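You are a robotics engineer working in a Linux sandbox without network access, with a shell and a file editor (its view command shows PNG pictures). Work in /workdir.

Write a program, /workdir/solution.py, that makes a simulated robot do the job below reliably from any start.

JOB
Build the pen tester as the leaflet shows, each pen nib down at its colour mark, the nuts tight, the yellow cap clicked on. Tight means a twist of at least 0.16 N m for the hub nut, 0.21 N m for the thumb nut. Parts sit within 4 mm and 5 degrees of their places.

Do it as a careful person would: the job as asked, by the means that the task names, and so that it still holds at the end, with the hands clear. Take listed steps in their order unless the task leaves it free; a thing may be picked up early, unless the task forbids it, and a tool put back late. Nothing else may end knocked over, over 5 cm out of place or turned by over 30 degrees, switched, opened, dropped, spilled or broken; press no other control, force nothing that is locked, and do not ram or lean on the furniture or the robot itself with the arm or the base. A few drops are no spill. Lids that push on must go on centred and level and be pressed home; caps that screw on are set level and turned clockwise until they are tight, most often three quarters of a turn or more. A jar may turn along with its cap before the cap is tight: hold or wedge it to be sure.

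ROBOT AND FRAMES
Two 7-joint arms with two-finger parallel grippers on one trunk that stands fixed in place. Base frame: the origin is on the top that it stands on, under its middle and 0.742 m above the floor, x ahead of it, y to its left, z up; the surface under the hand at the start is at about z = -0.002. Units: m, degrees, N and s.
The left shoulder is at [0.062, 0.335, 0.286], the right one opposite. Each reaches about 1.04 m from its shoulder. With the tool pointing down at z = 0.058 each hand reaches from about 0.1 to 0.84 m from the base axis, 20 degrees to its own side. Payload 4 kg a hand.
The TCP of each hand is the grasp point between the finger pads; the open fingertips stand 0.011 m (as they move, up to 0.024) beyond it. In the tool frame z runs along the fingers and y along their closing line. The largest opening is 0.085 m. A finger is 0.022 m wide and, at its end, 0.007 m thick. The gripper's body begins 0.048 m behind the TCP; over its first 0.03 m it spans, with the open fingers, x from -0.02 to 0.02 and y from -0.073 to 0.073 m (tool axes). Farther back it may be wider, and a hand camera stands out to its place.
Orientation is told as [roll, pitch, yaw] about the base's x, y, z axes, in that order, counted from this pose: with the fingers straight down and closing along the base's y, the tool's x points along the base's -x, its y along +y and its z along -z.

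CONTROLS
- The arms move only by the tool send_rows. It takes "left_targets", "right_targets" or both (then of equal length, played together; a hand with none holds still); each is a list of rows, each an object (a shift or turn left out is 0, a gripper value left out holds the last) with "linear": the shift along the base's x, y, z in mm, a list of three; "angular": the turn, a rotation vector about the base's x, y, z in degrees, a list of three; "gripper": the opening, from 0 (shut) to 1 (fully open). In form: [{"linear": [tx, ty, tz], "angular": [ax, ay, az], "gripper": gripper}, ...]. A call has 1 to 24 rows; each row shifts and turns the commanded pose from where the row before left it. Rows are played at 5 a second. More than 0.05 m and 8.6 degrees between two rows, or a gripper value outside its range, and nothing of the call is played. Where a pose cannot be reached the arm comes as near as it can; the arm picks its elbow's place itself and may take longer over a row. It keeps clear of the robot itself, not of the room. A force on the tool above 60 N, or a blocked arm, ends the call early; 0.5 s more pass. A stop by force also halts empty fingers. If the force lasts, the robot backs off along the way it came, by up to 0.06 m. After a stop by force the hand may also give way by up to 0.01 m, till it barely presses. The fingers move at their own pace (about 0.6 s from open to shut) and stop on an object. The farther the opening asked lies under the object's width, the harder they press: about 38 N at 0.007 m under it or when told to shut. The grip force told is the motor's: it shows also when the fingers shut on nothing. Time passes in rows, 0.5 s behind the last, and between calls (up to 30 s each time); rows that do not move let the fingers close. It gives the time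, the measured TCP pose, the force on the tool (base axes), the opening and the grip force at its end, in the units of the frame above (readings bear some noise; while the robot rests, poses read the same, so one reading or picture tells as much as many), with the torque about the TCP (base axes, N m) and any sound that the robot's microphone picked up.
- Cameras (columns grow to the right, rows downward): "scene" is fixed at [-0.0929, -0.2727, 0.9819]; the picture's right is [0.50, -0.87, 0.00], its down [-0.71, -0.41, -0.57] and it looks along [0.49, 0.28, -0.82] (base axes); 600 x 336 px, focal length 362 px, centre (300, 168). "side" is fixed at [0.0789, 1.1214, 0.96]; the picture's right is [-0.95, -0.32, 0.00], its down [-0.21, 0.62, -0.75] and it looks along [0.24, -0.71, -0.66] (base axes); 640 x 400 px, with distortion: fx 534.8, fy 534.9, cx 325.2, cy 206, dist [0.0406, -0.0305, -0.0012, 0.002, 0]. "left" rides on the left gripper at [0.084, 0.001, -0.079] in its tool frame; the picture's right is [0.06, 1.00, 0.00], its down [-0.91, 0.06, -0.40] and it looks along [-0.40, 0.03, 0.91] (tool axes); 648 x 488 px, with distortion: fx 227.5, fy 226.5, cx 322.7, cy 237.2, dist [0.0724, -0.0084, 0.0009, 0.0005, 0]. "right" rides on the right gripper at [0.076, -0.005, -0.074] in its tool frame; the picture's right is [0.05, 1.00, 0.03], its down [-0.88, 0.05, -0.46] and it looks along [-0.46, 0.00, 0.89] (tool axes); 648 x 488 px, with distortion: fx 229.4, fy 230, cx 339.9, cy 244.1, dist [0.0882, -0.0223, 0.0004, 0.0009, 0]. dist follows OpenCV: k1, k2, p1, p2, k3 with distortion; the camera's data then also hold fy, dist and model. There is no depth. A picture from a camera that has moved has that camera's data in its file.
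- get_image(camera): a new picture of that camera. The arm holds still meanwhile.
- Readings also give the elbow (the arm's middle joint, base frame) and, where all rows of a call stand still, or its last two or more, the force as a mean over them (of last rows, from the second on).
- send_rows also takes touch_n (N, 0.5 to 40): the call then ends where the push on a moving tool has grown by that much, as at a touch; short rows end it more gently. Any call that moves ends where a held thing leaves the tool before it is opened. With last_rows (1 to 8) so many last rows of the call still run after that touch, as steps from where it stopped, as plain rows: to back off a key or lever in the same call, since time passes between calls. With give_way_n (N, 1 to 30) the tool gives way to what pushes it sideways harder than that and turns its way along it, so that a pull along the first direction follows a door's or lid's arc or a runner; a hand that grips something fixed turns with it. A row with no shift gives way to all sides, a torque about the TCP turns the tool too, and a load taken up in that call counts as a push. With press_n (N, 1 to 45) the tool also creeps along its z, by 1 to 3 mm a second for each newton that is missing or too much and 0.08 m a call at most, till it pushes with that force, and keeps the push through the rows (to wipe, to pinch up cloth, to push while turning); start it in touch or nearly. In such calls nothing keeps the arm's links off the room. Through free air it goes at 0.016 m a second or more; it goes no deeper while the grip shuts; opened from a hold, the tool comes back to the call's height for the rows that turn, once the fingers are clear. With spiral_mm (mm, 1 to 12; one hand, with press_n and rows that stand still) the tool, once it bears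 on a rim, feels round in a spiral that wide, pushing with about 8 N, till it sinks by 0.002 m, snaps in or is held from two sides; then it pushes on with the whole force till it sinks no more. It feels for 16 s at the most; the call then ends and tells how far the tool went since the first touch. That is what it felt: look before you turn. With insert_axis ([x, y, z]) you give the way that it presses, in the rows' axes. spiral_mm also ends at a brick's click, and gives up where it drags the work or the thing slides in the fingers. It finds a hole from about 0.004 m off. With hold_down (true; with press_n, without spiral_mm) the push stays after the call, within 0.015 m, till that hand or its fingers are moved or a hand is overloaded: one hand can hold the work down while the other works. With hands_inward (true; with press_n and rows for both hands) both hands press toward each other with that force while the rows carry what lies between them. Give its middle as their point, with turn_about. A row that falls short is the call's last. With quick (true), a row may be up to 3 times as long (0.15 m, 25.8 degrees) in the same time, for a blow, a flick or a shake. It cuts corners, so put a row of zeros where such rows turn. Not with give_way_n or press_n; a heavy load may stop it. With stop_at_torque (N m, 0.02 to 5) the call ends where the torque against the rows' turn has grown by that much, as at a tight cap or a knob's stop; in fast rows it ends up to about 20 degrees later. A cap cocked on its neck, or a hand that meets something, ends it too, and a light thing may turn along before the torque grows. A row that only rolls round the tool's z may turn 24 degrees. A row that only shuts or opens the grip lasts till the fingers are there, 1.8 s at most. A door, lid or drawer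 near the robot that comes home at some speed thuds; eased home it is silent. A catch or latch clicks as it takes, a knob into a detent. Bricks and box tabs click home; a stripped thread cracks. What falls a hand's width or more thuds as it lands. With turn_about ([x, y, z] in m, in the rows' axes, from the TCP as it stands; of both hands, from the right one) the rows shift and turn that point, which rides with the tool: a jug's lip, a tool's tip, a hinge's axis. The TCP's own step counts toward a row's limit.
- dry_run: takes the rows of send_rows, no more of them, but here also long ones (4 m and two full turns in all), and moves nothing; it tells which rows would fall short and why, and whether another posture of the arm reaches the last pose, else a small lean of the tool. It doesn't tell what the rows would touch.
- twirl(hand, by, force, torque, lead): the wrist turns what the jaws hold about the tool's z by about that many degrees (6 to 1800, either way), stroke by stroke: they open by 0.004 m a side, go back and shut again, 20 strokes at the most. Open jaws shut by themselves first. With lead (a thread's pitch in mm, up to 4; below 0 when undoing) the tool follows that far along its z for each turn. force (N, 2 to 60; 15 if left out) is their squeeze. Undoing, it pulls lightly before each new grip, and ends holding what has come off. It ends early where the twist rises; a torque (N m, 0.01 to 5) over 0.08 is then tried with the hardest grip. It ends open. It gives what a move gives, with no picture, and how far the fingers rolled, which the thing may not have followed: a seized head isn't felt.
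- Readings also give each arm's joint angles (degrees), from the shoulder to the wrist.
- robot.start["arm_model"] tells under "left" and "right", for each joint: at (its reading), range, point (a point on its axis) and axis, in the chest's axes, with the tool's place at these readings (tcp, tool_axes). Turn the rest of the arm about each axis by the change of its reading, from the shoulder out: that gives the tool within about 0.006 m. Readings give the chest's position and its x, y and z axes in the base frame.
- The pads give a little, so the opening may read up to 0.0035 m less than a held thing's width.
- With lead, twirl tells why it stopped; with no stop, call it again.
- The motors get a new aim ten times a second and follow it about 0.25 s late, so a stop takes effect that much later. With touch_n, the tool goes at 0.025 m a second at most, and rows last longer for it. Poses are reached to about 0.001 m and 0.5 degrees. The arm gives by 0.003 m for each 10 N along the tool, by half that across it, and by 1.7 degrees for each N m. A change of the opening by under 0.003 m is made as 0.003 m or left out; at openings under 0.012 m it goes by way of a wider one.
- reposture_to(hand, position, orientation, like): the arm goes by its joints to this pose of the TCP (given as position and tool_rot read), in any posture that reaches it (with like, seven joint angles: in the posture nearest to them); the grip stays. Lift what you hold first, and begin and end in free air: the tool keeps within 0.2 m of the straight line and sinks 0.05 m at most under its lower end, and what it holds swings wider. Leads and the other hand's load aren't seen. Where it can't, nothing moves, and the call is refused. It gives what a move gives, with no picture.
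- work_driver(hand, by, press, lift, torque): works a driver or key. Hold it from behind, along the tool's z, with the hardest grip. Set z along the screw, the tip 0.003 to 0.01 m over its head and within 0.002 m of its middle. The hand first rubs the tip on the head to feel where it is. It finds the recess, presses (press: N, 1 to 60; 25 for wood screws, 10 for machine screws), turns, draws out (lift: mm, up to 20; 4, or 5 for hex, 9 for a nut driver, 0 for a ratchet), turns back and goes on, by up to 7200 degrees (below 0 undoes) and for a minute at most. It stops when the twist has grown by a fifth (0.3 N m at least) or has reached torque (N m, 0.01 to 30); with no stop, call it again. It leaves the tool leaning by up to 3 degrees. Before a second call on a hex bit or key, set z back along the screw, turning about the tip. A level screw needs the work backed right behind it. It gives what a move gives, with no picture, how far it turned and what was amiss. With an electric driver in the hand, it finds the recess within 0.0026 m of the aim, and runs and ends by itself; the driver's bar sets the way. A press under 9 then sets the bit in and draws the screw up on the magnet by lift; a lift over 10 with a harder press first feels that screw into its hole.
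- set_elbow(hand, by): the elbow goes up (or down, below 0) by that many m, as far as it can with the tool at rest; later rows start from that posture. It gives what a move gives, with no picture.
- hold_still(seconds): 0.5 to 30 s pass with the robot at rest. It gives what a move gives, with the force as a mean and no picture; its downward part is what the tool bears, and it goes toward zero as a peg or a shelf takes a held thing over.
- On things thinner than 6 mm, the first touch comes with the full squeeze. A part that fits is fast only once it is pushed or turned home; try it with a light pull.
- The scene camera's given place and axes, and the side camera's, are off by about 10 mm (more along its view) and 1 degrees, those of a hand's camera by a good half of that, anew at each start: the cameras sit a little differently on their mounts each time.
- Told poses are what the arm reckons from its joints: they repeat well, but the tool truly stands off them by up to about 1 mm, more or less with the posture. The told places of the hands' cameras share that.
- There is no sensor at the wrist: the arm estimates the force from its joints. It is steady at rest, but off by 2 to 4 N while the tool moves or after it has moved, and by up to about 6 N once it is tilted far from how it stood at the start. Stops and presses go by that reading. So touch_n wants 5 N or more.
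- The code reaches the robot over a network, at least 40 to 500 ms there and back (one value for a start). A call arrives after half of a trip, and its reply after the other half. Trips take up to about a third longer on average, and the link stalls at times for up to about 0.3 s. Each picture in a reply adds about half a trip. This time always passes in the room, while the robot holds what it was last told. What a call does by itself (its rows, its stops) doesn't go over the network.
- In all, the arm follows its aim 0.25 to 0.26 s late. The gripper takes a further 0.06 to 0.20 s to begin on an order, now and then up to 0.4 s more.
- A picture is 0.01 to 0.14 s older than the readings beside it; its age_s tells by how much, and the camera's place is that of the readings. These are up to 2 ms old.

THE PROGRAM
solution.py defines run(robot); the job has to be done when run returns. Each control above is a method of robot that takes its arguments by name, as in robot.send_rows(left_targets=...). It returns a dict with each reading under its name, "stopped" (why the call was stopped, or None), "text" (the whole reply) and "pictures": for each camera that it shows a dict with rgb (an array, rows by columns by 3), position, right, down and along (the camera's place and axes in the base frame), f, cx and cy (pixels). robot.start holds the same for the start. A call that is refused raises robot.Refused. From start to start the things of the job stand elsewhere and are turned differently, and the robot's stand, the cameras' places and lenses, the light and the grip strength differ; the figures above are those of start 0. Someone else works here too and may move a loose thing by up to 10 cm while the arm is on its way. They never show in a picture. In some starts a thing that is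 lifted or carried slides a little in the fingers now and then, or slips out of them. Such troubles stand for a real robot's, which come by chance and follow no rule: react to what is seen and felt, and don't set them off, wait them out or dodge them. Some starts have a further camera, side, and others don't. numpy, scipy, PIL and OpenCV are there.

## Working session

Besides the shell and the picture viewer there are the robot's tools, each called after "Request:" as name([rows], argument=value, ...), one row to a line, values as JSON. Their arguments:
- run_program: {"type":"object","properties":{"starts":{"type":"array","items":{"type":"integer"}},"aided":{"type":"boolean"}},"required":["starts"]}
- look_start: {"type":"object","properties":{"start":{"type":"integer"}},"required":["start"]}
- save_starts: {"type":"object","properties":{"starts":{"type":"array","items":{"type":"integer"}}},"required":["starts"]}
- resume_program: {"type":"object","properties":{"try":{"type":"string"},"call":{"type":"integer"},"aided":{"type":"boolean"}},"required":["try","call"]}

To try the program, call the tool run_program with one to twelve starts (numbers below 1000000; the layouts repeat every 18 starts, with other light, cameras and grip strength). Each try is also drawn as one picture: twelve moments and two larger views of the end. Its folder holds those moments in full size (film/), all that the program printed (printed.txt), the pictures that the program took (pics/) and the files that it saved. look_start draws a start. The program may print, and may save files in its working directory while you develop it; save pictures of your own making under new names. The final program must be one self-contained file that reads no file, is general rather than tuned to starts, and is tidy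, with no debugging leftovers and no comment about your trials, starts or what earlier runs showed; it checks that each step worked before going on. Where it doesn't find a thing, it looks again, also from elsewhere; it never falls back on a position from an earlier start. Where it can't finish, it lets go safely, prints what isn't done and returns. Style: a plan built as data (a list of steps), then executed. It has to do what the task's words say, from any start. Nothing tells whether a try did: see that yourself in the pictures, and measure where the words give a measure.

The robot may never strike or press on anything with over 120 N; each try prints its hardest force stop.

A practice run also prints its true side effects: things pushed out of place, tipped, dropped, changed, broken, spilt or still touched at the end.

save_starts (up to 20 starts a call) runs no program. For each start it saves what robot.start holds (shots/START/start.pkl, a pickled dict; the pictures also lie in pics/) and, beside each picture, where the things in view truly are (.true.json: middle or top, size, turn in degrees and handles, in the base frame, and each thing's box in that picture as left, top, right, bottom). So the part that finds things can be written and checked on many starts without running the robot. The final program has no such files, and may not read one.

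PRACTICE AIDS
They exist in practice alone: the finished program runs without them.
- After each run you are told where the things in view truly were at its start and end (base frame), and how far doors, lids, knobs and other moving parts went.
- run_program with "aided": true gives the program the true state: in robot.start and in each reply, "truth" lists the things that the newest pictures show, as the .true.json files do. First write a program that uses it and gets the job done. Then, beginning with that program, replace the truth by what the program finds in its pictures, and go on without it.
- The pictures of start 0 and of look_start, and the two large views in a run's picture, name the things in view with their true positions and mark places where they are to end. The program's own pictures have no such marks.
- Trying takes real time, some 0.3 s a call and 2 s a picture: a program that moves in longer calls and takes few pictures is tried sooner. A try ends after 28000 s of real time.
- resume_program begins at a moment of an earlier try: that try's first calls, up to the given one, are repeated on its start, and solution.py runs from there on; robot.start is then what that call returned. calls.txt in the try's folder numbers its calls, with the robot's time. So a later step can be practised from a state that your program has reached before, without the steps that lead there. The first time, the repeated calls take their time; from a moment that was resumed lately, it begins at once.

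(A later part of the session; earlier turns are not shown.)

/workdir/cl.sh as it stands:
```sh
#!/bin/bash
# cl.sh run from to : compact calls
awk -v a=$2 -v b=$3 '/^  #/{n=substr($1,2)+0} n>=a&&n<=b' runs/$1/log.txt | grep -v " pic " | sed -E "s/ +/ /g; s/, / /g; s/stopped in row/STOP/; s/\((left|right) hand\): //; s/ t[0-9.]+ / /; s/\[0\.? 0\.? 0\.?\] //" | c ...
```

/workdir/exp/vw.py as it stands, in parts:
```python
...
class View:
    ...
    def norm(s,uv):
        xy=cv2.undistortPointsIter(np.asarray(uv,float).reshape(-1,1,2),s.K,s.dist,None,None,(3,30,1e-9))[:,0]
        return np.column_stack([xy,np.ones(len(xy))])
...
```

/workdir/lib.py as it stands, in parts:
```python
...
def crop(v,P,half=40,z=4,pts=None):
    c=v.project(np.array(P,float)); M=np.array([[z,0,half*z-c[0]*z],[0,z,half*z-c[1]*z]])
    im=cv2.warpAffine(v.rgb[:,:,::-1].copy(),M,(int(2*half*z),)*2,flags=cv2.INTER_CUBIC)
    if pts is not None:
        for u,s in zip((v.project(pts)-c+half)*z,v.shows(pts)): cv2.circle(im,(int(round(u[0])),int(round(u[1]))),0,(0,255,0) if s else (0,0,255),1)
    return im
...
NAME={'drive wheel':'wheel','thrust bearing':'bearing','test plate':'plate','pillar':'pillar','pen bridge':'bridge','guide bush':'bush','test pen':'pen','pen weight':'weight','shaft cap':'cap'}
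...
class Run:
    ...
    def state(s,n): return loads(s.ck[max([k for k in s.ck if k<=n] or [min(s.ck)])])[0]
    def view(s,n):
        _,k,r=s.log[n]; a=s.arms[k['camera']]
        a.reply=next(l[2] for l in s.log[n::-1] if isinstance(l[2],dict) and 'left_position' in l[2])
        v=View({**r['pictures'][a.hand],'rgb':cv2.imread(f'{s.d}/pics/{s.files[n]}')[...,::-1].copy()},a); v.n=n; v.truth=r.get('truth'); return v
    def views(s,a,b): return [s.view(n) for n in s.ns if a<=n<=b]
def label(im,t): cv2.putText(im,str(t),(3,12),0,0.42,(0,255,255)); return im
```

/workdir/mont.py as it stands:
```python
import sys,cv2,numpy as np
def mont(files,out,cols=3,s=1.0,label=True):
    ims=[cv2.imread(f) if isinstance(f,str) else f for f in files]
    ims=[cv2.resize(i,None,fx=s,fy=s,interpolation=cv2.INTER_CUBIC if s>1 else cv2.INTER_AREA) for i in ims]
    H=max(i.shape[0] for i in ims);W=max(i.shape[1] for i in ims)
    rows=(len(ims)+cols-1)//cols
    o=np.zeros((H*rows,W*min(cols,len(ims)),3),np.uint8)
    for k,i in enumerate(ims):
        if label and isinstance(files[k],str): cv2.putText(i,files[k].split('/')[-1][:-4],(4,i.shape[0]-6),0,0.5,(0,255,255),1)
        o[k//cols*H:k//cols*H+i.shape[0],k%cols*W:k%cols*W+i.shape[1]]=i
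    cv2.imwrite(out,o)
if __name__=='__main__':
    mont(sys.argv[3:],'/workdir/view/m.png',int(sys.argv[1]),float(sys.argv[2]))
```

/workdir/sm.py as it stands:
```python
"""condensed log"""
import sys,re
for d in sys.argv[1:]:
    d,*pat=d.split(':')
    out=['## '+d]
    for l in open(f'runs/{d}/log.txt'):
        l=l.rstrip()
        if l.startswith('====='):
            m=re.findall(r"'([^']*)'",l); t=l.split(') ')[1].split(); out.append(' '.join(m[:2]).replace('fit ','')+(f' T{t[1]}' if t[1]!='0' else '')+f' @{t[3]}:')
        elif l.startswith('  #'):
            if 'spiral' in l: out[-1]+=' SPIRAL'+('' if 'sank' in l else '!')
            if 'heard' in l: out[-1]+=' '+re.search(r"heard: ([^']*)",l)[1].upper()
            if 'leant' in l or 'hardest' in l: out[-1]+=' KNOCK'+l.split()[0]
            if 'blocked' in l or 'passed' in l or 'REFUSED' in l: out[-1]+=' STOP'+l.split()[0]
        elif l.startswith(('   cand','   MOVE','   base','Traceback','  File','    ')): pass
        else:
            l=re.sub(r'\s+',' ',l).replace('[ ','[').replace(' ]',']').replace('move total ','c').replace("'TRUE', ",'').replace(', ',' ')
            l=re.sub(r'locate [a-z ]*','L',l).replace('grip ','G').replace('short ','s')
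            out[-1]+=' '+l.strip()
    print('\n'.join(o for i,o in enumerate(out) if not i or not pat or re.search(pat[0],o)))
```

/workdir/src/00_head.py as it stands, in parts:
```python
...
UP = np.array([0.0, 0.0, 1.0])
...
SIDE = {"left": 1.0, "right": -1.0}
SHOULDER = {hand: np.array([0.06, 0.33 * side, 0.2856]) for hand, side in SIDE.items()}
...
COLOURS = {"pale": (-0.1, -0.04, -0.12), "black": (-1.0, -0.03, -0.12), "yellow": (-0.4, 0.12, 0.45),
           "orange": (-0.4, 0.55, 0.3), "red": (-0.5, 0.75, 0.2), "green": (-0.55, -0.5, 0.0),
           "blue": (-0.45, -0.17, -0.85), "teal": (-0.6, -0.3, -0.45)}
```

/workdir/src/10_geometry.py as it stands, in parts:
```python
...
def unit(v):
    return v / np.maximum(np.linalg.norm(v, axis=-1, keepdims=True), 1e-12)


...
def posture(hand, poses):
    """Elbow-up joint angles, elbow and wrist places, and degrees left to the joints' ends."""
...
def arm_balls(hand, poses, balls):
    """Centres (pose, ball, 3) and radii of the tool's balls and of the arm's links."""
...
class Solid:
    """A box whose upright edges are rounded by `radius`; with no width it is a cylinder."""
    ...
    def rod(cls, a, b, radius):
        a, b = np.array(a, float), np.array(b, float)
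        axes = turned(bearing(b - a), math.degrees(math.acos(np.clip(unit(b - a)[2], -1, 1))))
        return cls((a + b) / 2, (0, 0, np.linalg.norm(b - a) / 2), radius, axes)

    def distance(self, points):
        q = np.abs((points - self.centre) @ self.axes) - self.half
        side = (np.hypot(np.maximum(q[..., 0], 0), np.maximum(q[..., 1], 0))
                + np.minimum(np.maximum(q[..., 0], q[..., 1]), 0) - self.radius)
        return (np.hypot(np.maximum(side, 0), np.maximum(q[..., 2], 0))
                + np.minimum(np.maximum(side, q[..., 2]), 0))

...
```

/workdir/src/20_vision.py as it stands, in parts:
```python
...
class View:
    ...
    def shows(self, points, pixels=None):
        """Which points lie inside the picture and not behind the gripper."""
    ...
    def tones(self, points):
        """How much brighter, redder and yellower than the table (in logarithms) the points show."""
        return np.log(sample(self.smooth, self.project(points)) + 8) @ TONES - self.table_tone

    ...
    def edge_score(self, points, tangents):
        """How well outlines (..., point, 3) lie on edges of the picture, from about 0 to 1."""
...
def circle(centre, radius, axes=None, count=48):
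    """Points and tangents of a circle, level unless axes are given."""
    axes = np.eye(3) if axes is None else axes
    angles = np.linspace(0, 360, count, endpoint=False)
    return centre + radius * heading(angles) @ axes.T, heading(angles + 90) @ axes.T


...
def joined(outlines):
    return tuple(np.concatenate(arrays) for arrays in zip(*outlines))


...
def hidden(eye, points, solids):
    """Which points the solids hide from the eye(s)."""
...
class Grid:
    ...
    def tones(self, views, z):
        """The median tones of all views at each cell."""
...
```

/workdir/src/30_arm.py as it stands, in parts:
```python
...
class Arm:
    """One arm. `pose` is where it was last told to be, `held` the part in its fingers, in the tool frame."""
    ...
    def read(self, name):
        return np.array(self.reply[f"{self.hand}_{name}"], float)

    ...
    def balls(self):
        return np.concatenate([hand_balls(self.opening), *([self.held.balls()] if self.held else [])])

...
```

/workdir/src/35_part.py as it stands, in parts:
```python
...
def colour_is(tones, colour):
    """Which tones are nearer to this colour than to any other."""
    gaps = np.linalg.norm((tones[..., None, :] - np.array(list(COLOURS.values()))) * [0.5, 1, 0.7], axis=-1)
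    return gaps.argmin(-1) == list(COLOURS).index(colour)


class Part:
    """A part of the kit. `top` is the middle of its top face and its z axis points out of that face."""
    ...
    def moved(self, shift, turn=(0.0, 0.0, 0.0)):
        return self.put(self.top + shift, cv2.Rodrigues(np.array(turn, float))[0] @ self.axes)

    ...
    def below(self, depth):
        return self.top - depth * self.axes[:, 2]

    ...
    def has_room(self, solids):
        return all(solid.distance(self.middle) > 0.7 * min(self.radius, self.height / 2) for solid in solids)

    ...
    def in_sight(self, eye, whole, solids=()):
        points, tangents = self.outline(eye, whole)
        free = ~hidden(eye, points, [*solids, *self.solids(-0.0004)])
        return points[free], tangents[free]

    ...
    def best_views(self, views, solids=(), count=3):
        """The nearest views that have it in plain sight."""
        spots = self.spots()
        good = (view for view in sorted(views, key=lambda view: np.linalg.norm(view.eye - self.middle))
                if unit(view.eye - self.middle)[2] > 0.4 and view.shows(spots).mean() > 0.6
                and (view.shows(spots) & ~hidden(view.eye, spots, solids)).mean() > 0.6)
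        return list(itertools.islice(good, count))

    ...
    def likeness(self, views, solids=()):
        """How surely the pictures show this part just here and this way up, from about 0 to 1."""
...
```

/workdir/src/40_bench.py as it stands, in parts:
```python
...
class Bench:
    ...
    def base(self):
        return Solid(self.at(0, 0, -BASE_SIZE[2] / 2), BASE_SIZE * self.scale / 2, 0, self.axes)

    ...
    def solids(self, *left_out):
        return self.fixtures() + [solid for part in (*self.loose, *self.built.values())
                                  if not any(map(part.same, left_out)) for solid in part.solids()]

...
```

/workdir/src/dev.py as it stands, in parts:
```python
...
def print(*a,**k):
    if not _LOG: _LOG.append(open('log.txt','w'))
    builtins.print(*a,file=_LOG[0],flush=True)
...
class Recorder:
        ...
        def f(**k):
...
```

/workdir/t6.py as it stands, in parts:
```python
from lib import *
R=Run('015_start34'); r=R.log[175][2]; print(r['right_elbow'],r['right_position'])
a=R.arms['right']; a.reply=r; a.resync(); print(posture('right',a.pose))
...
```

```bash
cd /workdir && sed -i "s/d,\*pat=d.split(':')/d,*pat=d.split(':',1)/" sm.py && cat > tmp.py <<'E'
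from lib import *
ims=[]
for d,k in [('016_start37',0),('016_start38',2),('016_start40',1),('016_start43',1)]:
    R=Run(d); N=[n for n in R.notes if n[0]=='grip' and n[2].kind=='pen'][2*k:2*k+2]
    for n in N:
        v=R.view(n[4][0]); p=n[2]
        im=crop(v,p.below(0.085),45,5,joined([circle(p.below(x*p.scale),r*p.scale,p.axes,24) for x,r in((0.112,0.0079),(0.138,0.001))])[0])
        ims.append(im[:,150:300])
cv2.imwrite('/tmp/a.png',np.hstack(ims))
R=Run('016_start37'); N=[n for n in R.notes if n[0]=='locate' and n[2].kind in('stud','shaft')]
cv2.imwrite('/tmp/b.png',np.hstack([label(crop(R.view(n[4][0]),n[2].top,16,6,n[3].in_sight(R.view(n[4][0]).eye,False,R.state(n[1]).bench.solids(n[2]))[0][::3]),n[1]) for n in N]))
E
python3 tmp.py;  ./cl.sh 016_start37 232 240 200;  ./cl.sh 016_start44 128 144 215
```

```text
 #232 r 21 [-342.1 -184.9 0. ] -> [0.1169 -0.5425 0.3697] [-0.2 0.1 132.9] F[-0.2 -0.1 -0.1] M0.06 w0.0452 g0.1 q[-17 -20 38 107 12 89 6] 
 #233 r reposture_to -> [0.1173 -0.5428 0.3702] [-0.2 0.1 132.9] F[-0.2 0.3 1.0] M0.04 w0.0452 g0.2 q[-72 -13 2 106 0 87 28] 
 #234 l 9 [96.7 15.1 0. ] [53.6] -> [0.2214 0.5863 0.37] [0.0 -3.2 -97.5] F[-0.9 0.5 -1.2] M0.01 w0.0532 g0.0 q[-65 1 -6 94 -1 88 -23] 
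 #235 l 8 [124.6 -31.6 0. ] [53.6] -> [0.3465 0.5548 0.3701] [0.1 -6.8 -53.3] F[-1.6 0.9 -0.4] M-0.03 w0.0532 g0.1 q[-52 8 -9 87 -6 86 -84] 
 #236 l 13 [ 103.3 -75.5 -201.6] [53.6] -> [0.4493 0.479 0.1682] [0.0 -10.0 -14.8] F[-0.6 -0.1 0.7] M-0.1 w0.0532 g0.1 q[-36 20 -13 112 -3 40 -139] 
 locate wheel [-0.2 -0.1 -0. ] 0.81
 #238 l 9 [ -96.8 25.8 -100. ] -> [0.3525 0.5049 0.0682] [-0.1 -10.1 -14.7] F[-1.3 0.6 0.0] M0.01 w0.0532 g0.0 q[-48 27 -12 131 -9 16 -119] 
 locate wheel [ 1.2 -3.2 0. ] 0.79
 #240 l 8 [ 6.7 -1.8 -39.4] {'touch_n': 10} -> [0.3561 0.5039 0.0445] [-0.2 -10.0 -14.8] F[-0.7 0.6 2.6] M-0.02 w0.0532 g0.0 q[-47 31 -12 132 -10 12 -118] ["STOP 7 the force on the tool changed by as 
 #128 l 8 [-115. 30.3 98.7] [85.0] -> [0.0569 0.0777 0.3579] [-0.3 -0.1 14.9] F[-1.4 0.5 -1.6] M-0.04 w0.0852 g0.1 q[72 -8 -16 104 -2 84 78] 
 #130 l 9 [ 75.7 -38.3 0. ] [85.0] -> [0.1332 0.0393 0.3578] [0.0 0.1 52.6] F[-1.1 -1.0 -2.2] M0.01 w0.0852 g0.0 q[64 -1 -11 98 0 83 52] 
 #131 l 20 [ 247.9 -293.9 -115.5] [85.0] -> [0.2911 -0.0942 0.3603] [-1.2 11.0 87.6] F[-17.4 37.4 -9.4] M-0.95 w0.0852 g0.1 q[57 16 -1 79 -5 76 35] 
 #132 l 15 [ 203.1 -138. -140.6] [85.0] -> [0.293 -0.0895 0.3666] [2.8 10.1 82.8] F[0.9 0.8 -1.1] M-0.04 w0.0852 g0.0 q[52 19 -4 74 -8 82 42] ['STOP 5 the arm was blocked (hand on the other arm)']
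 #133 l 11 [ -20.9 -139.3 -124.1] [85.0] -> [0.2853 -0.149 0.3693] [2.8 14.8 80.2] F[7.2 50.8 -12.9] M0.54 w0.0852 g0.3 q[53 23 -7 68 -9 80 41] 
 #134 l 9 [-103. -146.2 -27.8] [85.0] -> [0.285 -0.1533 0.3646] [0.7 14.9 80.2] F[12.2 50.3 -12.8] M0.82 w0.0852 g0.5 q[55 22 -7 70 -8 77 40] 
 #135 l 15 [ 254.8 26.7 -142. ] [85.0] -> [0.2859 -0.1536 0.3642] [0.2 14.7 80.2] F[11.4 47.8 -11.9] M0.7 w0.0852 g0.1 q[55 22 -7 70 -7 76 40] 
 #136 l 8 [ 62. -27.7 -121.7] [85.0] -> [0.2858 -0.1535 0.3642] [0.3 14.7 80.2] F[11.5 47.8 -12.2] M0.71 w0.0852 g0.0 q[55 22 -7 70 -7 77 40] 
 #137 l 13 [-234.6 -33.9 -121.7] [85.0] -> [0.2908 -0.1486 0.3508] [-7.0 6.6 72.2] F[1.0 2.0 -2.2] M0.2 w0.0852 g0.1 q[60 24 -7 70 4 77 41] ['STOP 6 the arm was blocked (hand on the other arm)']
 #138 l 12 [ -50.7 -163.7 -108.3] [85.0] -> [0.2903 -0.197 0.3442] [-0.5 11.1 76.1] F[7.3 40.3 -11.1] M1.37 w0.0852 g0.5 q[58 31 -8 60 -2 81 39] 
 #139 l 16 [ 303. -19.6 -124.5] [85.0] -> [0.2901 -0.1968 0.3444] [-0.4 11.2 76.1] F[7.0 40.6 -11.1] M1.33 w0.0852 g0.2 q[58 31 -8 60 -2 81 39] 
 #140 l 4 [ -5.9 -29.4 0. ] [85.0] -> [0.2901 -0.1968 0.3444] [-0.4 11.2 76.1] F[7.1 40.4 -11.0] M1.33 w0.0852 g0.6 q[58 31 -8 60 -2 81 39] 
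 #141 l 11 [ 158.5 69. -101.9] [85.0] -> [0.3711 -0.1516 0.3486] [-7.3 8.7 73.0] F[-1.8 4.1 -3.9] M0.17 w0.0852 g0.0 q[52 29 -8 62 2 78 48] ['STOP 9 the arm was blocked (hand on the other arm)']
 #142 l 6 [119.6 -34. 0. ] [85.0] -> [0.4039 -0.1607 0.3543] [-1.8 12.7 83.8] F[0.6 -1.7 -1.8] M0.17 w0.0852 g0.0 q[47 33 -8 54 -3 83 43] ['STOP 6 the arm was blocked (hand on the other arm)']
 #143 l 15 [227.3 361.2 0. ] [85.0] -> [0.4643 -0.102 0.3625] [-1.8 12.7 92.4] F[-3.9 -5.1 -2.3] M0.13 w0.0852 g0.1 q[41 32 -4 54 -6 83 44] ['STOP 9 the arm was blocked (hand on the other arm)']
 #144 l 17 [-410.4 127.8 2. ] [85.0] -> [0.0581 0.0311 0.3634] [2.0 10.1 57.2] F[-0.7 -0.2 -3.1] M0.09 w0.0852 g0.2 q[49 -7 -28 103 -12 78 48] 
```

View /tmp/a.png

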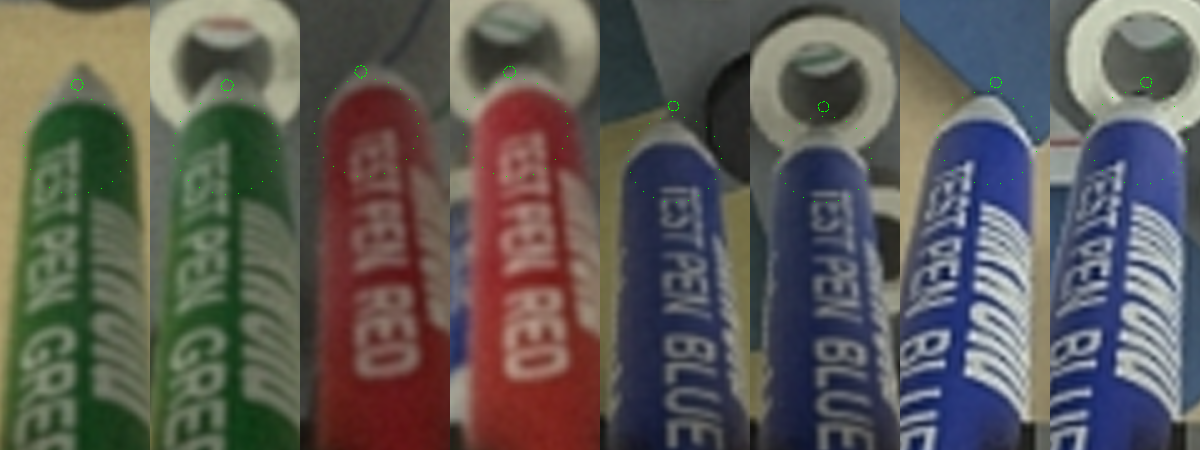

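View /tmp/b.png

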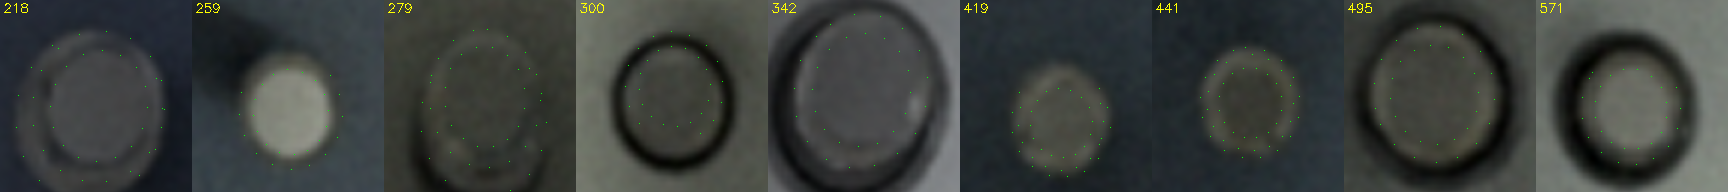

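```bash
cd /workdir && ./cl.sh 016_start44 62 73 215; cat > tmp.py <<'E'
from lib import *
log=pickle.load(open('runs/016_start44/log.pkl','rb'))
for i in (70,72,131,133):
    r=log[i][2]
    if 'text' in r: print(i,[l for l in r['text'].split('\n') if not l.startswith(('left_','right_','chest'))],r.get('stopped'),[k for k in r if not k.startswith(('left_','right_','chest'))])
ims=[]
for d,k in [('016_start37',0),('016_start38',2),('016_start40',1),('016_start43',1)]:
    R=Run(d); N=[n for n in R.notes if n[0]=='grip' and n[2].kind=='pen'][2*k:2*k+1]
    for n in N:
        v=R.view(n[4][0]); p=n[2]
        im=crop(v,p.below(0.035),110,3,p.in_sight(v.eye,True)[0])
        ims.append(im[:,200:460])
cv2.imwrite('/tmp/a.png',np.hstack(ims))
E
python3 tmp.py
```

```text
 #63 l 10 [235.6 26.8 0. ] [85.0] -> [0.4507 -0.2893 0.2672] [0.1 37.3 86.2] F[1.2 -0.7 -2.5] M-0.01 w0.0852 g0.1 q[45 43 -3 62 -31 52 61] 
 #64 l 9 [203.6 96.3 -48.4] [85.0] -> [0.6539 -0.1926 0.2198] [0.0 30.0 134.7] F[-1.6 2.5 -3.2] M0.08 w0.0852 g0.0 q[48 52 20 50 -25 51 17] 
 #66 l 23 [-298.6 468.7 39.7] [85.0] -> [0.3547 0.2761 0.2581] [0.3 0.0 153.6] F[-0.4 -1.5 -2.4] M0.03 w0.0852 g0.0 q[47 2 38 115 -2 64 19] 
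 #67 l reposture_to -> [0.3558 0.2761 0.2584] [0.2 0.1 153.6] F[-2.6 -0.3 -3.3] M-0.1 w0.0852 g0.0 q[17 2 7 114 0 64 17] 
 #68 l 15 [182.9 364.9 0. ] [85.0] -> [0.5383 0.6415 0.2585] [-0.1 -0.1 -179.9] F[-0.8 -1.2 -1.4] M-0.02 w0.0852 g0.1 q[-20 39 27 61 -17 83 44] 
 #70 l 18 [-184.2 -371.5 55.9] [85.0] -> [0.3536 0.2692 0.3144] [-0.2 0.2 143.2] F[-0.3 -0.4 -2.7] M0.02 w0.0852 g0.0 q[14 -1 2 106 0 74 25] 
 #71 l 7 [-127.5 -189.1 0. ] [85.0] -> [0.2258 0.0802 0.3147] [-0.2 -0.3 106.2] F[0.5 1.1 -3.8] M-0.09 w0.0852 g0.0 q[36 0 -21 105 0 75 17] 
 #72 l 13 [-210.2 -291.7 0. ] [85.0] -> [0.0163 -0.2055 0.3146] [0.1 29.4 75.2] F[1.6 -0.7 -3.3] M-0.03 w0.0852 g0.0 q[63 16 -36 97 7 41 6] 
70 ['t: 135.6', "left joints allow a turn about the tool's z of: [150.0, -200.0]"] None ['stopped', 'text', 't', "left joints allow a turn about the tool's z of", 'truth', 'pictures']
72 ['t: 141.0', 'left hand out of reach, approached as far as the arm can: row 13 (row 13: the arm would meet the other arm; short by 0.006 m and 1.0 degrees)', "left joints allow a turn about the tool's z of: [220.0, 0.0]"] None ['stopped', 'text', 't', 'left hand out of reach, approached as far as the arm can', "left joints allow a turn about the tool's z of", 'truth', 'pictures']
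131 ['t: 250.5', 'left hand out of reach, approached as far as the arm can: row 12 (row 12: the arm would meet the other arm; short by 0.018 m and 1.0 degrees)', "left joints allow a turn about the tool's z of: [190.0, -60.0]"] None ['stopped', 'text', 't', 'left hand out of reach, approached as far as the arm can', "left joints allow a turn about the tool's z of", 'truth', 'pictures']
133 ['t: 254.0', 'left hand out of reach, approached as far as the arm can: row 6 (row 6: the arm would meet the other arm; short by 0.014 m and 1.0 degrees)', "left joints allow a turn about the tool's z of: [150.0, -230.0]", 'stops so far: 1'] None ['stopped', 'text', 't', 'left hand out of reach, approached as far as the arm can', "left joints allow a turn about the tool's z of", 'stops so far', 'truth', 'pictures']
```

View /tmp/a.png

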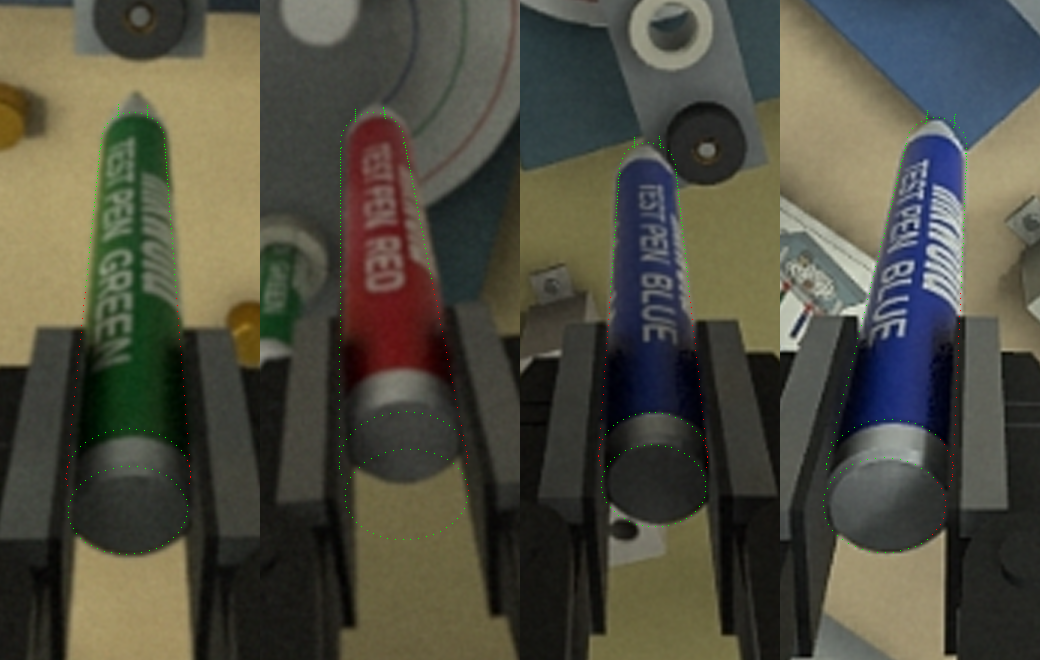

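```bash
cd /workdir && cat > tmp.py <<'E'
from lib import *
R=Run('016_start42'); B=R.state(0).bench; V=R.views(0,283)
T=[t for v in V for t in v.truth if t['name']=='shaft cap']; print(T[0],B.origin,B.scale,B.level)
p=Part('cap',B.scale,np.array(T[0]['centre'])+0.008*B.scale*UP); sol=B.solids()
print((p.top-B.origin)@B.axes/B.scale,p.has_room(sol),B.base().distance(p.middle))
W=sorted([v for v in V if v.shows(p.top[None])[0] and not hidden(v.eye,p.top[None],sol)[0]],key=lambda v:np.linalg.norm(v.eye-p.top))[:6]
print([(v.n,round(p.likeness([v],sol),2),np.linalg.norm(v.eye-p.top).round(2)) for v in W],[v.n for v in p.best_views(V,sol)])
cv2.imwrite('/tmp/a.png',np.hstack([crop(v,p.top,35,4,p.in_sight(v.eye,False)[0][::4]) for v in W]))
log=pickle.load(open('runs/016_start44/log.pkl','rb')); r=log[72][2]
A={h:Arm(types.SimpleNamespace(start=r),h) for h in SIDE}; a,o=A['left'],A['right']
c,rad=arm_balls('left',a.pose,a.balls()); q,e,w,_=posture('right',o.pose); print(o.pose,e,o.read('elbow'),q,o.read('joint angles'))
for el in (e,o.read('elbow')):
    g=Solid.rod(SHOULDER['right'],el,0.07).distance(c[0])-rad; print(g.min(),c[0][g.argmin()],rad[g.argmin()])
E
python3 tmp.py; grep "cand cap" runs/016_start42/log.txt | head
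```

```text
{'name': 'shaft cap', 'centre': [0.265, 0.422, 0.003], 'size': [0.017, 0.017, 0.015], 'yaw': 93.0, 'tilt': 0, 'foot_top_z': [-0.004, 0.011]} [0.3569 0.2795 0.0286] 0.9564786636632123 -0.004911245547790568
[-0.1393 -0.1097 -0.0187] True 0.009864847840302213
[(188, np.float64(0.42), np.float64(0.3)), (171, np.float64(0.25), np.float64(0.34)), (127, np.float64(0.16), np.float64(0.34)), (84, np.float64(0.07), np.float64(0.35)), (36, np.float64(0.1), np.float64(0.36)), (173, np.float64(0.15), np.float64(0.38))] [188, 171, 127]
[  0.0223  -0.5466   0.37   -19.9      0.1   ] [ 0.0759 -0.2374  0.6958] [ 0.0661 -0.234   0.6961] [ -99.7351  -12.8976   -0.      105.8675    0.0986   87.0478 -100.17  ] [ -96.9  -13.2    2.2  106.1    0.7   86.8 -100.9]
-0.009087004702375934 [ 0.0107 -0.2267  0.4406] 0.026
-0.012671063836959682 [ 0.0107 -0.2267  0.4406] 0.026
   cand cap 0.31 [0.2643 0.4224 0.0028] 0 True True
```

View /tmp/a.png

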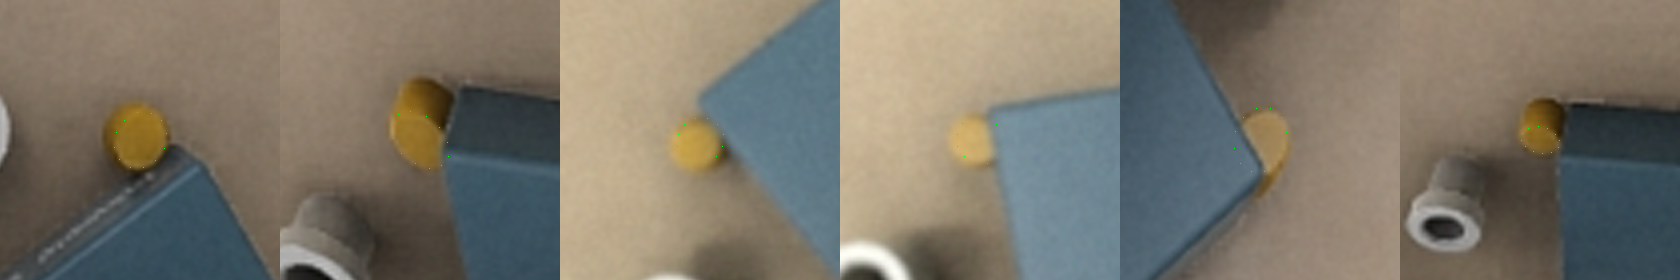

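```bash
cd /workdir && cat > tmp.py <<'E'
from lib import *
S={}
for d in ['015_start3','015_start33','015_start34','015_start35']+[f'016_start{s}' for s in (36,37,38,40,43)]:
    R=Run(d)
    for n in R.notes:
        if n[0]!='locate' or n[3].fallen: continue
        V=[R.view(k) for k in n[4]]; p=n[3]; sol=R.state(n[1]).bench.solids(n[2])
        sol=[s for s in sol if s.distance(p.middle)<0.1]
        a,b=(np.mean([p.edge_score(v,w,sol) for v in V]) for w in (False,True))
        t=p.tones(V,sol); f=colour_is(t,p.colour)
        if a>0.1: S.setdefault(p.kind,[]).append((a,b,max(a,b),min(1.0,(2*f.sum()+1)/(len(f)+1)),np.median(t[:,0]) if len(t) else -0.4))
for k,v in S.items(): print(k.ljust(10),len(v),*(np.percentile(c,[0,10,50]).round(2) for c in np.array(v).T), np.max(v,0)[4].round(2))
E
python3 tmp.py
```

```text
Traceback (most recent call last):
  File "/workdir/tmp.py", line 9, in <module>
    a,b=(np.mean([p.edge_score(v,w,sol) for v in V]) for w in (False,True))
    ^^^
  File "/workdir/tmp.py", line 9, in <genexpr>
    a,b=(np.mean([p.edge_score(v,w,sol) for v in V]) for w in (False,True))
                  ~~~~~~~~~~~~^^^^^^^^^
  File "/workdir/src/35_part.py", line 228, in edge_score
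    points, tangents = self.in_sight(view.eye, whole, solids)
                       ~~~~~~~~~~~~~^^^^^^^^^^^^^^^^^^^^^^^^^
  File "/workdir/src/35_part.py", line 192, in in_sight
    points, tangents = self.outline(eye, whole)
    ^^^^^^^^^^^^^^^^
ValueError: not enough values to unpack (expected 2, got 0)
```

```bash
cd /workdir && sed -i "s/for w in (False,True))/for w in (False,bool(p.shape.bottom)))/" tmp.py && python3 tmp.py
```

```text
bearing    33 [0.37 0.43 0.58] [0.33 0.38 0.51] [0.37 0.44 0.58] [0.06 1.   1.  ] [-0.78 -0.42 -0.11] 0.61
stud       63 [0.17 0.29 0.42] [0.17 0.29 0.42] [0.17 0.29 0.42] [0.06 1.   1.  ] [-0.68 -0.49 -0.25] 0.29
wheel      31 [0.73 0.78 0.79] [0.64 0.67 0.72] [0.73 0.78 0.79] [1. 1. 1.] [-2.2  -1.87 -1.4 ] -0.4
shaft      18 [0.28 0.33 0.48] [0.28 0.33 0.48] [0.28 0.33 0.48] [0.06 1.   1.  ] [-0.7  -0.45 -0.2 ] 0.14
plate      27 [0.47 0.56 0.63] [0.47 0.56 0.63] [0.47 0.56 0.63] [1. 1. 1.] [-0.09  0.03  0.23] 0.72
cap        54 [0.29 0.38 0.47] [0.23 0.34 0.45] [0.29 0.4  0.47] [1. 1. 1.] [-0.78 -0.62 -0.36] 0.02
hub nut    62 [0.45 0.52 0.6 ] [0.38 0.46 0.53] [0.45 0.52 0.6 ] [1. 1. 1.] [-0.84 -0.72 -0.52] -0.04
pillar     54 [0.31 0.44 0.58] [0.27 0.36 0.47] [0.31 0.44 0.58] [1. 1. 1.] [-0.44 -0.2   0.05] 0.75
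bridge     27 [0.39 0.42 0.53] [0.39 0.42 0.53] [0.39 0.42 0.53] [1. 1. 1.] [-0.38 -0.35 -0.09] 0.29
thumb nut  116 [0.34 0.38 0.46] [0.27 0.37 0.42] [0.34 0.4  0.46] [0.78 1.   1.  ] [-1.37 -1.23 -0.99] -0.39
bush       100 [0.42 0.56 0.64] [0.34 0.46 0.54] [0.42 0.56 0.64] [1. 1. 1.] [-0.17  0.08  0.29] 0.68
hole       24 [0.32 0.37 0.5 ] [0.32 0.37 0.5 ] [0.32 0.37 0.5 ] [1. 1. 1.] [-0.2  -0.13  0.09] 0.46
pen        100 [0.12 0.36 0.48] [0.23 0.32 0.45] [0.28 0.37 0.49] [0.46 1.   1.  ] [-1.09 -0.78 -0.4 ] -0.28
weight     80 [0.14 0.36 0.49] [0.14 0.28 0.42] [0.14 0.36 0.49] [1. 1. 1.] [-1.02 -0.86 -0.61] 0.42
```

```bash
cd /workdir && cat > gr.py <<'E'
from lib import *
D=[]
for d in ['015_start3','015_start33','015_start34','015_start35']+[f'016_start{s}' for s in (36,37,38,40,43)]:
    R=Run(d)
    for n in R.notes:
        if n[0]!='grip': continue
        v=R.view(n[4][0]); p=n[2]
        T=[t for t in v.truth if NAME.get(t['name'])==p.kind and np.linalg.norm(t['centre']-p.middle)<0.02]
        D.append((d[-2:],v,p,1000*(T[0]['centre']-p.middle)@v.tool if T else None))
E
cat > tmp.py <<'E'
from gr import *
rat=[]; P=[]
for d,v,p,t in D:
    pts,tan=p.in_sight(v.eye,True); k=np.abs(tan[:,2])<0.9
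    sinks=np.arange(-0.002,0.016,0.0005); lat=np.array(list(itertools.product((-.001,-.0005,0,.0005,.001),(-.0005,0,.0005),[0])))@v.tool.T
    sc=v.edge_score(pts[k]+(lat-sinks[:,None,None]*UP)[:,:,None],tan[k]).max(1)
    st=sc[sinks<0.002].max(); s=sinks[sc.argmax()]
    if s>=0.002 or t is not None and t[2]>1.9: print(d,v.n,p.kind,'sink %.1f best %.2f stay %.2f'%(1000*s,sc.max(),st),None if t is None else t.round(1))
    if p.kind=='pen' and t is not None:
        q=p.moved(-s*UP*(s>0.004)); row=[t[0]]
        c,tg=circle(q.below(0.122*q.scale),q.radius,q.axes,48); near=((c-q.below(0.122*q.scale))@unit((v.eye-q.top)*[1,1,0]))>0.5*q.radius
        xs=np.arange(-0.007,0.007,0.0001); sc=v.edge_score(c[near]+xs[:,None,None]*v.tool[:,0],tg[near])
        col=colour_is(v.tones(c[near]+xs[:,None,None]*v.tool[:,0]),p.colour).mean(1)
        P.append((d,t[0],1000*xs[sc.argmax()],sc.max(),1000*xs[np.argmax(np.cumsum(col-0.5))]))
for r in P[::2]: print(r[0],np.round(r[1:],1),end='; ')
A=np.array([r[1:] for r in P])
for c in (1,3): f=np.polyfit(A[:,c],A[:,0],1); print('\n',f,np.std(np.polyval(f,A[:,c])-A[:,0]),np.std(A[::2,c]-A[1::2,c]))
E
python3 tmp.py
```

```text
t3 373 pillar sink 3.0 best 0.68 stay 0.68 [-0.1  0.2 -0.7]
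t3 410 bridge sink 7.5 best 0.26 stay 0.10 [ 0.3 -0.4  7. ]
33 551 bush sink 2.0 best 0.38 stay 0.36 [-0.3  0.3 -0.3]
33 553 bush sink 3.0 best 0.35 stay 0.34 [-0.3  0.1  0.9]
34 195 bearing sink 2.0 best 0.62 stay 0.61 [1.2 0.1 2.5]
34 197 bearing sink 1.5 best 0.70 stay 0.70 [1.7 0.2 2.2]
34 234 plate sink 1.0 best 0.74 stay 0.74 [ 1.5 -0.5  2. ]
34 251 cap sink 2.0 best 0.43 stay 0.43 [1.2 0.4 2.6]
34 253 cap sink 1.0 best 0.35 stay 0.35 [1.1 0.2 2.1]
34 302 hub nut sink 2.5 best 0.41 stay 0.39 None
34 386 pillar sink 0.5 best 0.44 stay 0.44 [-0.3  0.6  2.2]
34 388 pillar sink 1.5 best 0.48 stay 0.48 [-0.1  0.8  2.4]
34 408 pillar sink 1.5 best 0.74 stay 0.74 [0.7 0.7 2.1]
34 436 bridge sink 3.0 best 0.35 stay 0.32 [0.3 0.1 2.3]
34 438 bridge sink 3.0 best 0.37 stay 0.35 [-0.1  0.3  2.5]
34 463 thumb nut sink 2.5 best 0.50 stay 0.49 None
34 465 thumb nut sink 2.5 best 0.46 stay 0.45 None
34 594 thumb nut sink 2.5 best 0.41 stay 0.41 None
34 720 bush sink 8.5 best 0.27 stay 0.21 [-0.2 -0.9  2.5]
35 158 cap sink 3.5 best 0.40 stay 0.40 [ 0.7 -0.2  0.2]
35 160 cap sink 3.0 best 0.41 stay 0.39 [0.5 0.1 0.4]
35 651 weight sink 2.5 best 0.64 stay 0.60 [ 1.1 -1.   2.1]
35 653 weight sink 3.0 best 0.47 stay 0.42 [ 0.7 -0.1  1.1]
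36 276 cap sink 2.0 best 0.59 stay 0.58 [2.7 1.  0.3]
36 278 cap sink 3.5 best 0.55 stay 0.54 [ 1.9  0.9 -0.2]
36 487 thumb nut sink 2.0 best 0.38 stay 0.37 None
36 489 thumb nut sink 2.5 best 0.34 stay 0.34 None
36 572 thumb nut sink 2.5 best 0.50 stay 0.49 None
36 574 thumb nut sink 2.0 best 0.55 stay 0.54 None
36 850 weight sink 2.0 best 0.54 stay 0.53 [ 1.   0.5 -0.3]
38 202 plate sink 5.0 best 0.55 stay 0.12 [ 1.8 -0.1  4.6]
38 222 cap sink 2.0 best 0.40 stay 0.40 [ 1.8 -0.3  1.3]
38 687 pen sink 10.0 best 0.31 stay 0.16 [-1.6  1.   9.9]
38 689 pen sink 9.5 best 0.30 stay 0.15 [-1.6  0.8  9.7]
40 131 wheel sink 12.5 best 0.84 stay 0.11 [ 0.6 -0.1 12.8]
40 312 pillar sink 2.0 best 0.58 stay 0.57 [0.5 0.3 1.5]
43 472 thumb nut sink 2.0 best 0.52 stay 0.51 None
43 787 weight sink 2.0 best 0.44 stay 0.44 [ 0.2 -0.8  0.4]
t3 [ 1.1 -7.   0.7 -7. ]; t3 [-1.5 -5.4  0.5 -7. ]; t3 [ 0.2 -7.   0.6 -7. ]; 33 [-0.6 -6.9  0.5 -7. ]; 33 [-0.2 -7.   0.6 -7. ]; 33 [-0.7 -7.   0.5 -7. ]; 35 [ 0.5 -1.3  0.5 -5.9]; 35 [ 1.6 -4.3  0.6 -4.4]; 35 [ 2.  -4.   0.7 -4.7]; 36 [-0.2 -6.6  0.7 -6.7]; 36 [ 1.1 -5.6  0.4 -7. ]; 36 [ 0.8 -5.4  0.7 -6.7]; 37 [ 2.2 -4.5  0.6 -5.1]; 37 [ 2.3 -3.9  0.6 -4.6]; 37 [ 2.1 -4.3  0.7 -5.6]; 38 [-1.4 -5.6  0.6 -7. ]; 38 [ 0.7 -6.   0.5 -6.4]; 38 [-1.6 -7.   0.4 -7. ]; 40 [ 1.1 -4.4  0.6 -7. ]; 40 [-1.4 -5.6  0.4 -7. ]; 40 [-1.2 -6.5  0.2 -7. ]; 43 [-0.8 -4.8  0.4 -7. ]; 43 [-1.1 -5.7  0.4 -7. ]; 43 [-1.1 -7.   0.4 -7. ]; 
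 [-0.0992 -0.3832] 1.283690838357608 4.880700015252834

 [1.2427 8.1662] 0.8748618870724426 0.35237290853110037
```

```bash
cd /workdir && sed -i "s/0\.122/0.106/g; /if s>=0.002/d" tmp.py && python3 tmp.py
```

```text
t3 [ 1.1 -0.5  0.7 -1.5]; t3 [-1.5 -3.   0.7 -3.7]; t3 [ 0.2 -0.6  0.6 -2.3]; 33 [-0.6 -2.   0.6 -2.3]; 33 [-0.2 -1.4  0.7 -2. ]; 33 [-0.7 -1.5  0.6 -2.8]; 35 [0.5 1.  0.7 1.1]; 35 [1.6 2.5 0.8 2.6]; 35 [2.  2.6 0.7 2.1]; 36 [-0.2  0.4  0.6  0.1]; 36 [ 1.1  0.6  0.5 -0.1]; 36 [0.8 1.  0.7 0.1]; 37 [2.2 1.8 0.6 1.3]; 37 [2.3 2.3 0.5 1.7]; 37 [2.1 2.3 0.6 0.5]; 38 [-1.4  6.   0.6 -4.1]; 38 [ 0.7  0.3  0.5 -0.1]; 38 [-1.6 -2.5  0.5 -4.9]; 40 [ 1.1  1.7  0.6 -1.8]; 40 [-1.4 -2.5  0.5 -2.5]; 40 [-1.2 -2.9  0.6 -4. ]; 43 [-0.8 -2.2  0.6 -2.2]; 43 [-1.1 -2.   0.6 -2.8]; 43 [-1.1 -1.7  0.8 -3.3]; 
 [0.4661 0.2497] 0.8644123213070426 1.922816221645283

 [0.5195 0.85  ] 0.6509292650631657 0.8634555897992436
```

```bash
cd /workdir && python3 - <<'E'
s=open('tmp.py').read()
s=s.replace("col=colour_is(v.tones(c[near]+xs[:,None,None]*v.tool[:,0]),p.colour).mean(1)","col=-np.gradient((v.tones(c[near]+xs[:,None,None]*v.tool[:,0])@COLOURS[p.colour]).mean(1))")
s=s.replace("np.argmax(np.cumsum(col-0.5))","np.argmax(col)")
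open('tmp.py','w').write(s)
E
python3 tmp.py
```

```text
t3 [ 1.1 -0.5  0.7 -1. ]; t3 [-1.5 -3.   0.7 -3.7]; t3 [ 0.2 -0.6  0.6 -1.6]; 33 [-0.6 -2.   0.6 -2. ]; 33 [-0.2 -1.4  0.7 -1.9]; 33 [-0.7 -1.5  0.6 -2.1]; 35 [0.5 1.  0.7 1. ]; 35 [1.6 2.5 0.8 2.4]; 35 [2.  2.6 0.7 2.2]; 36 [-0.2  0.4  0.6  0.1]; 36 [1.1 0.6 0.5 0.4]; 36 [0.8 1.  0.7 0.8]; 37 [2.2 1.8 0.6 1.3]; 37 [2.3 2.3 0.5 1.9]; 37 [2.1 2.3 0.6 1.3]; 38 [-1.4  6.   0.6 -3.8]; 38 [0.7 0.3 0.5 0.1]; 38 [-1.6 -2.5  0.5 -3.1]; 40 [1.1 1.7 0.6 1.6]; 40 [-1.4 -2.5  0.5 -2.6]; 40 [-1.2 -2.9  0.6 -3.1]; 43 [-0.8 -2.2  0.6 -2. ]; 43 [-1.1 -2.   0.6 -2.9]; 43 [-1.1 -1.7  0.8 -2.5]; 
 [0.4661 0.2497] 0.8644123213070426 1.922816221645283

 [0.627  0.6543] 0.4987523078737865 0.43009608099689745
```

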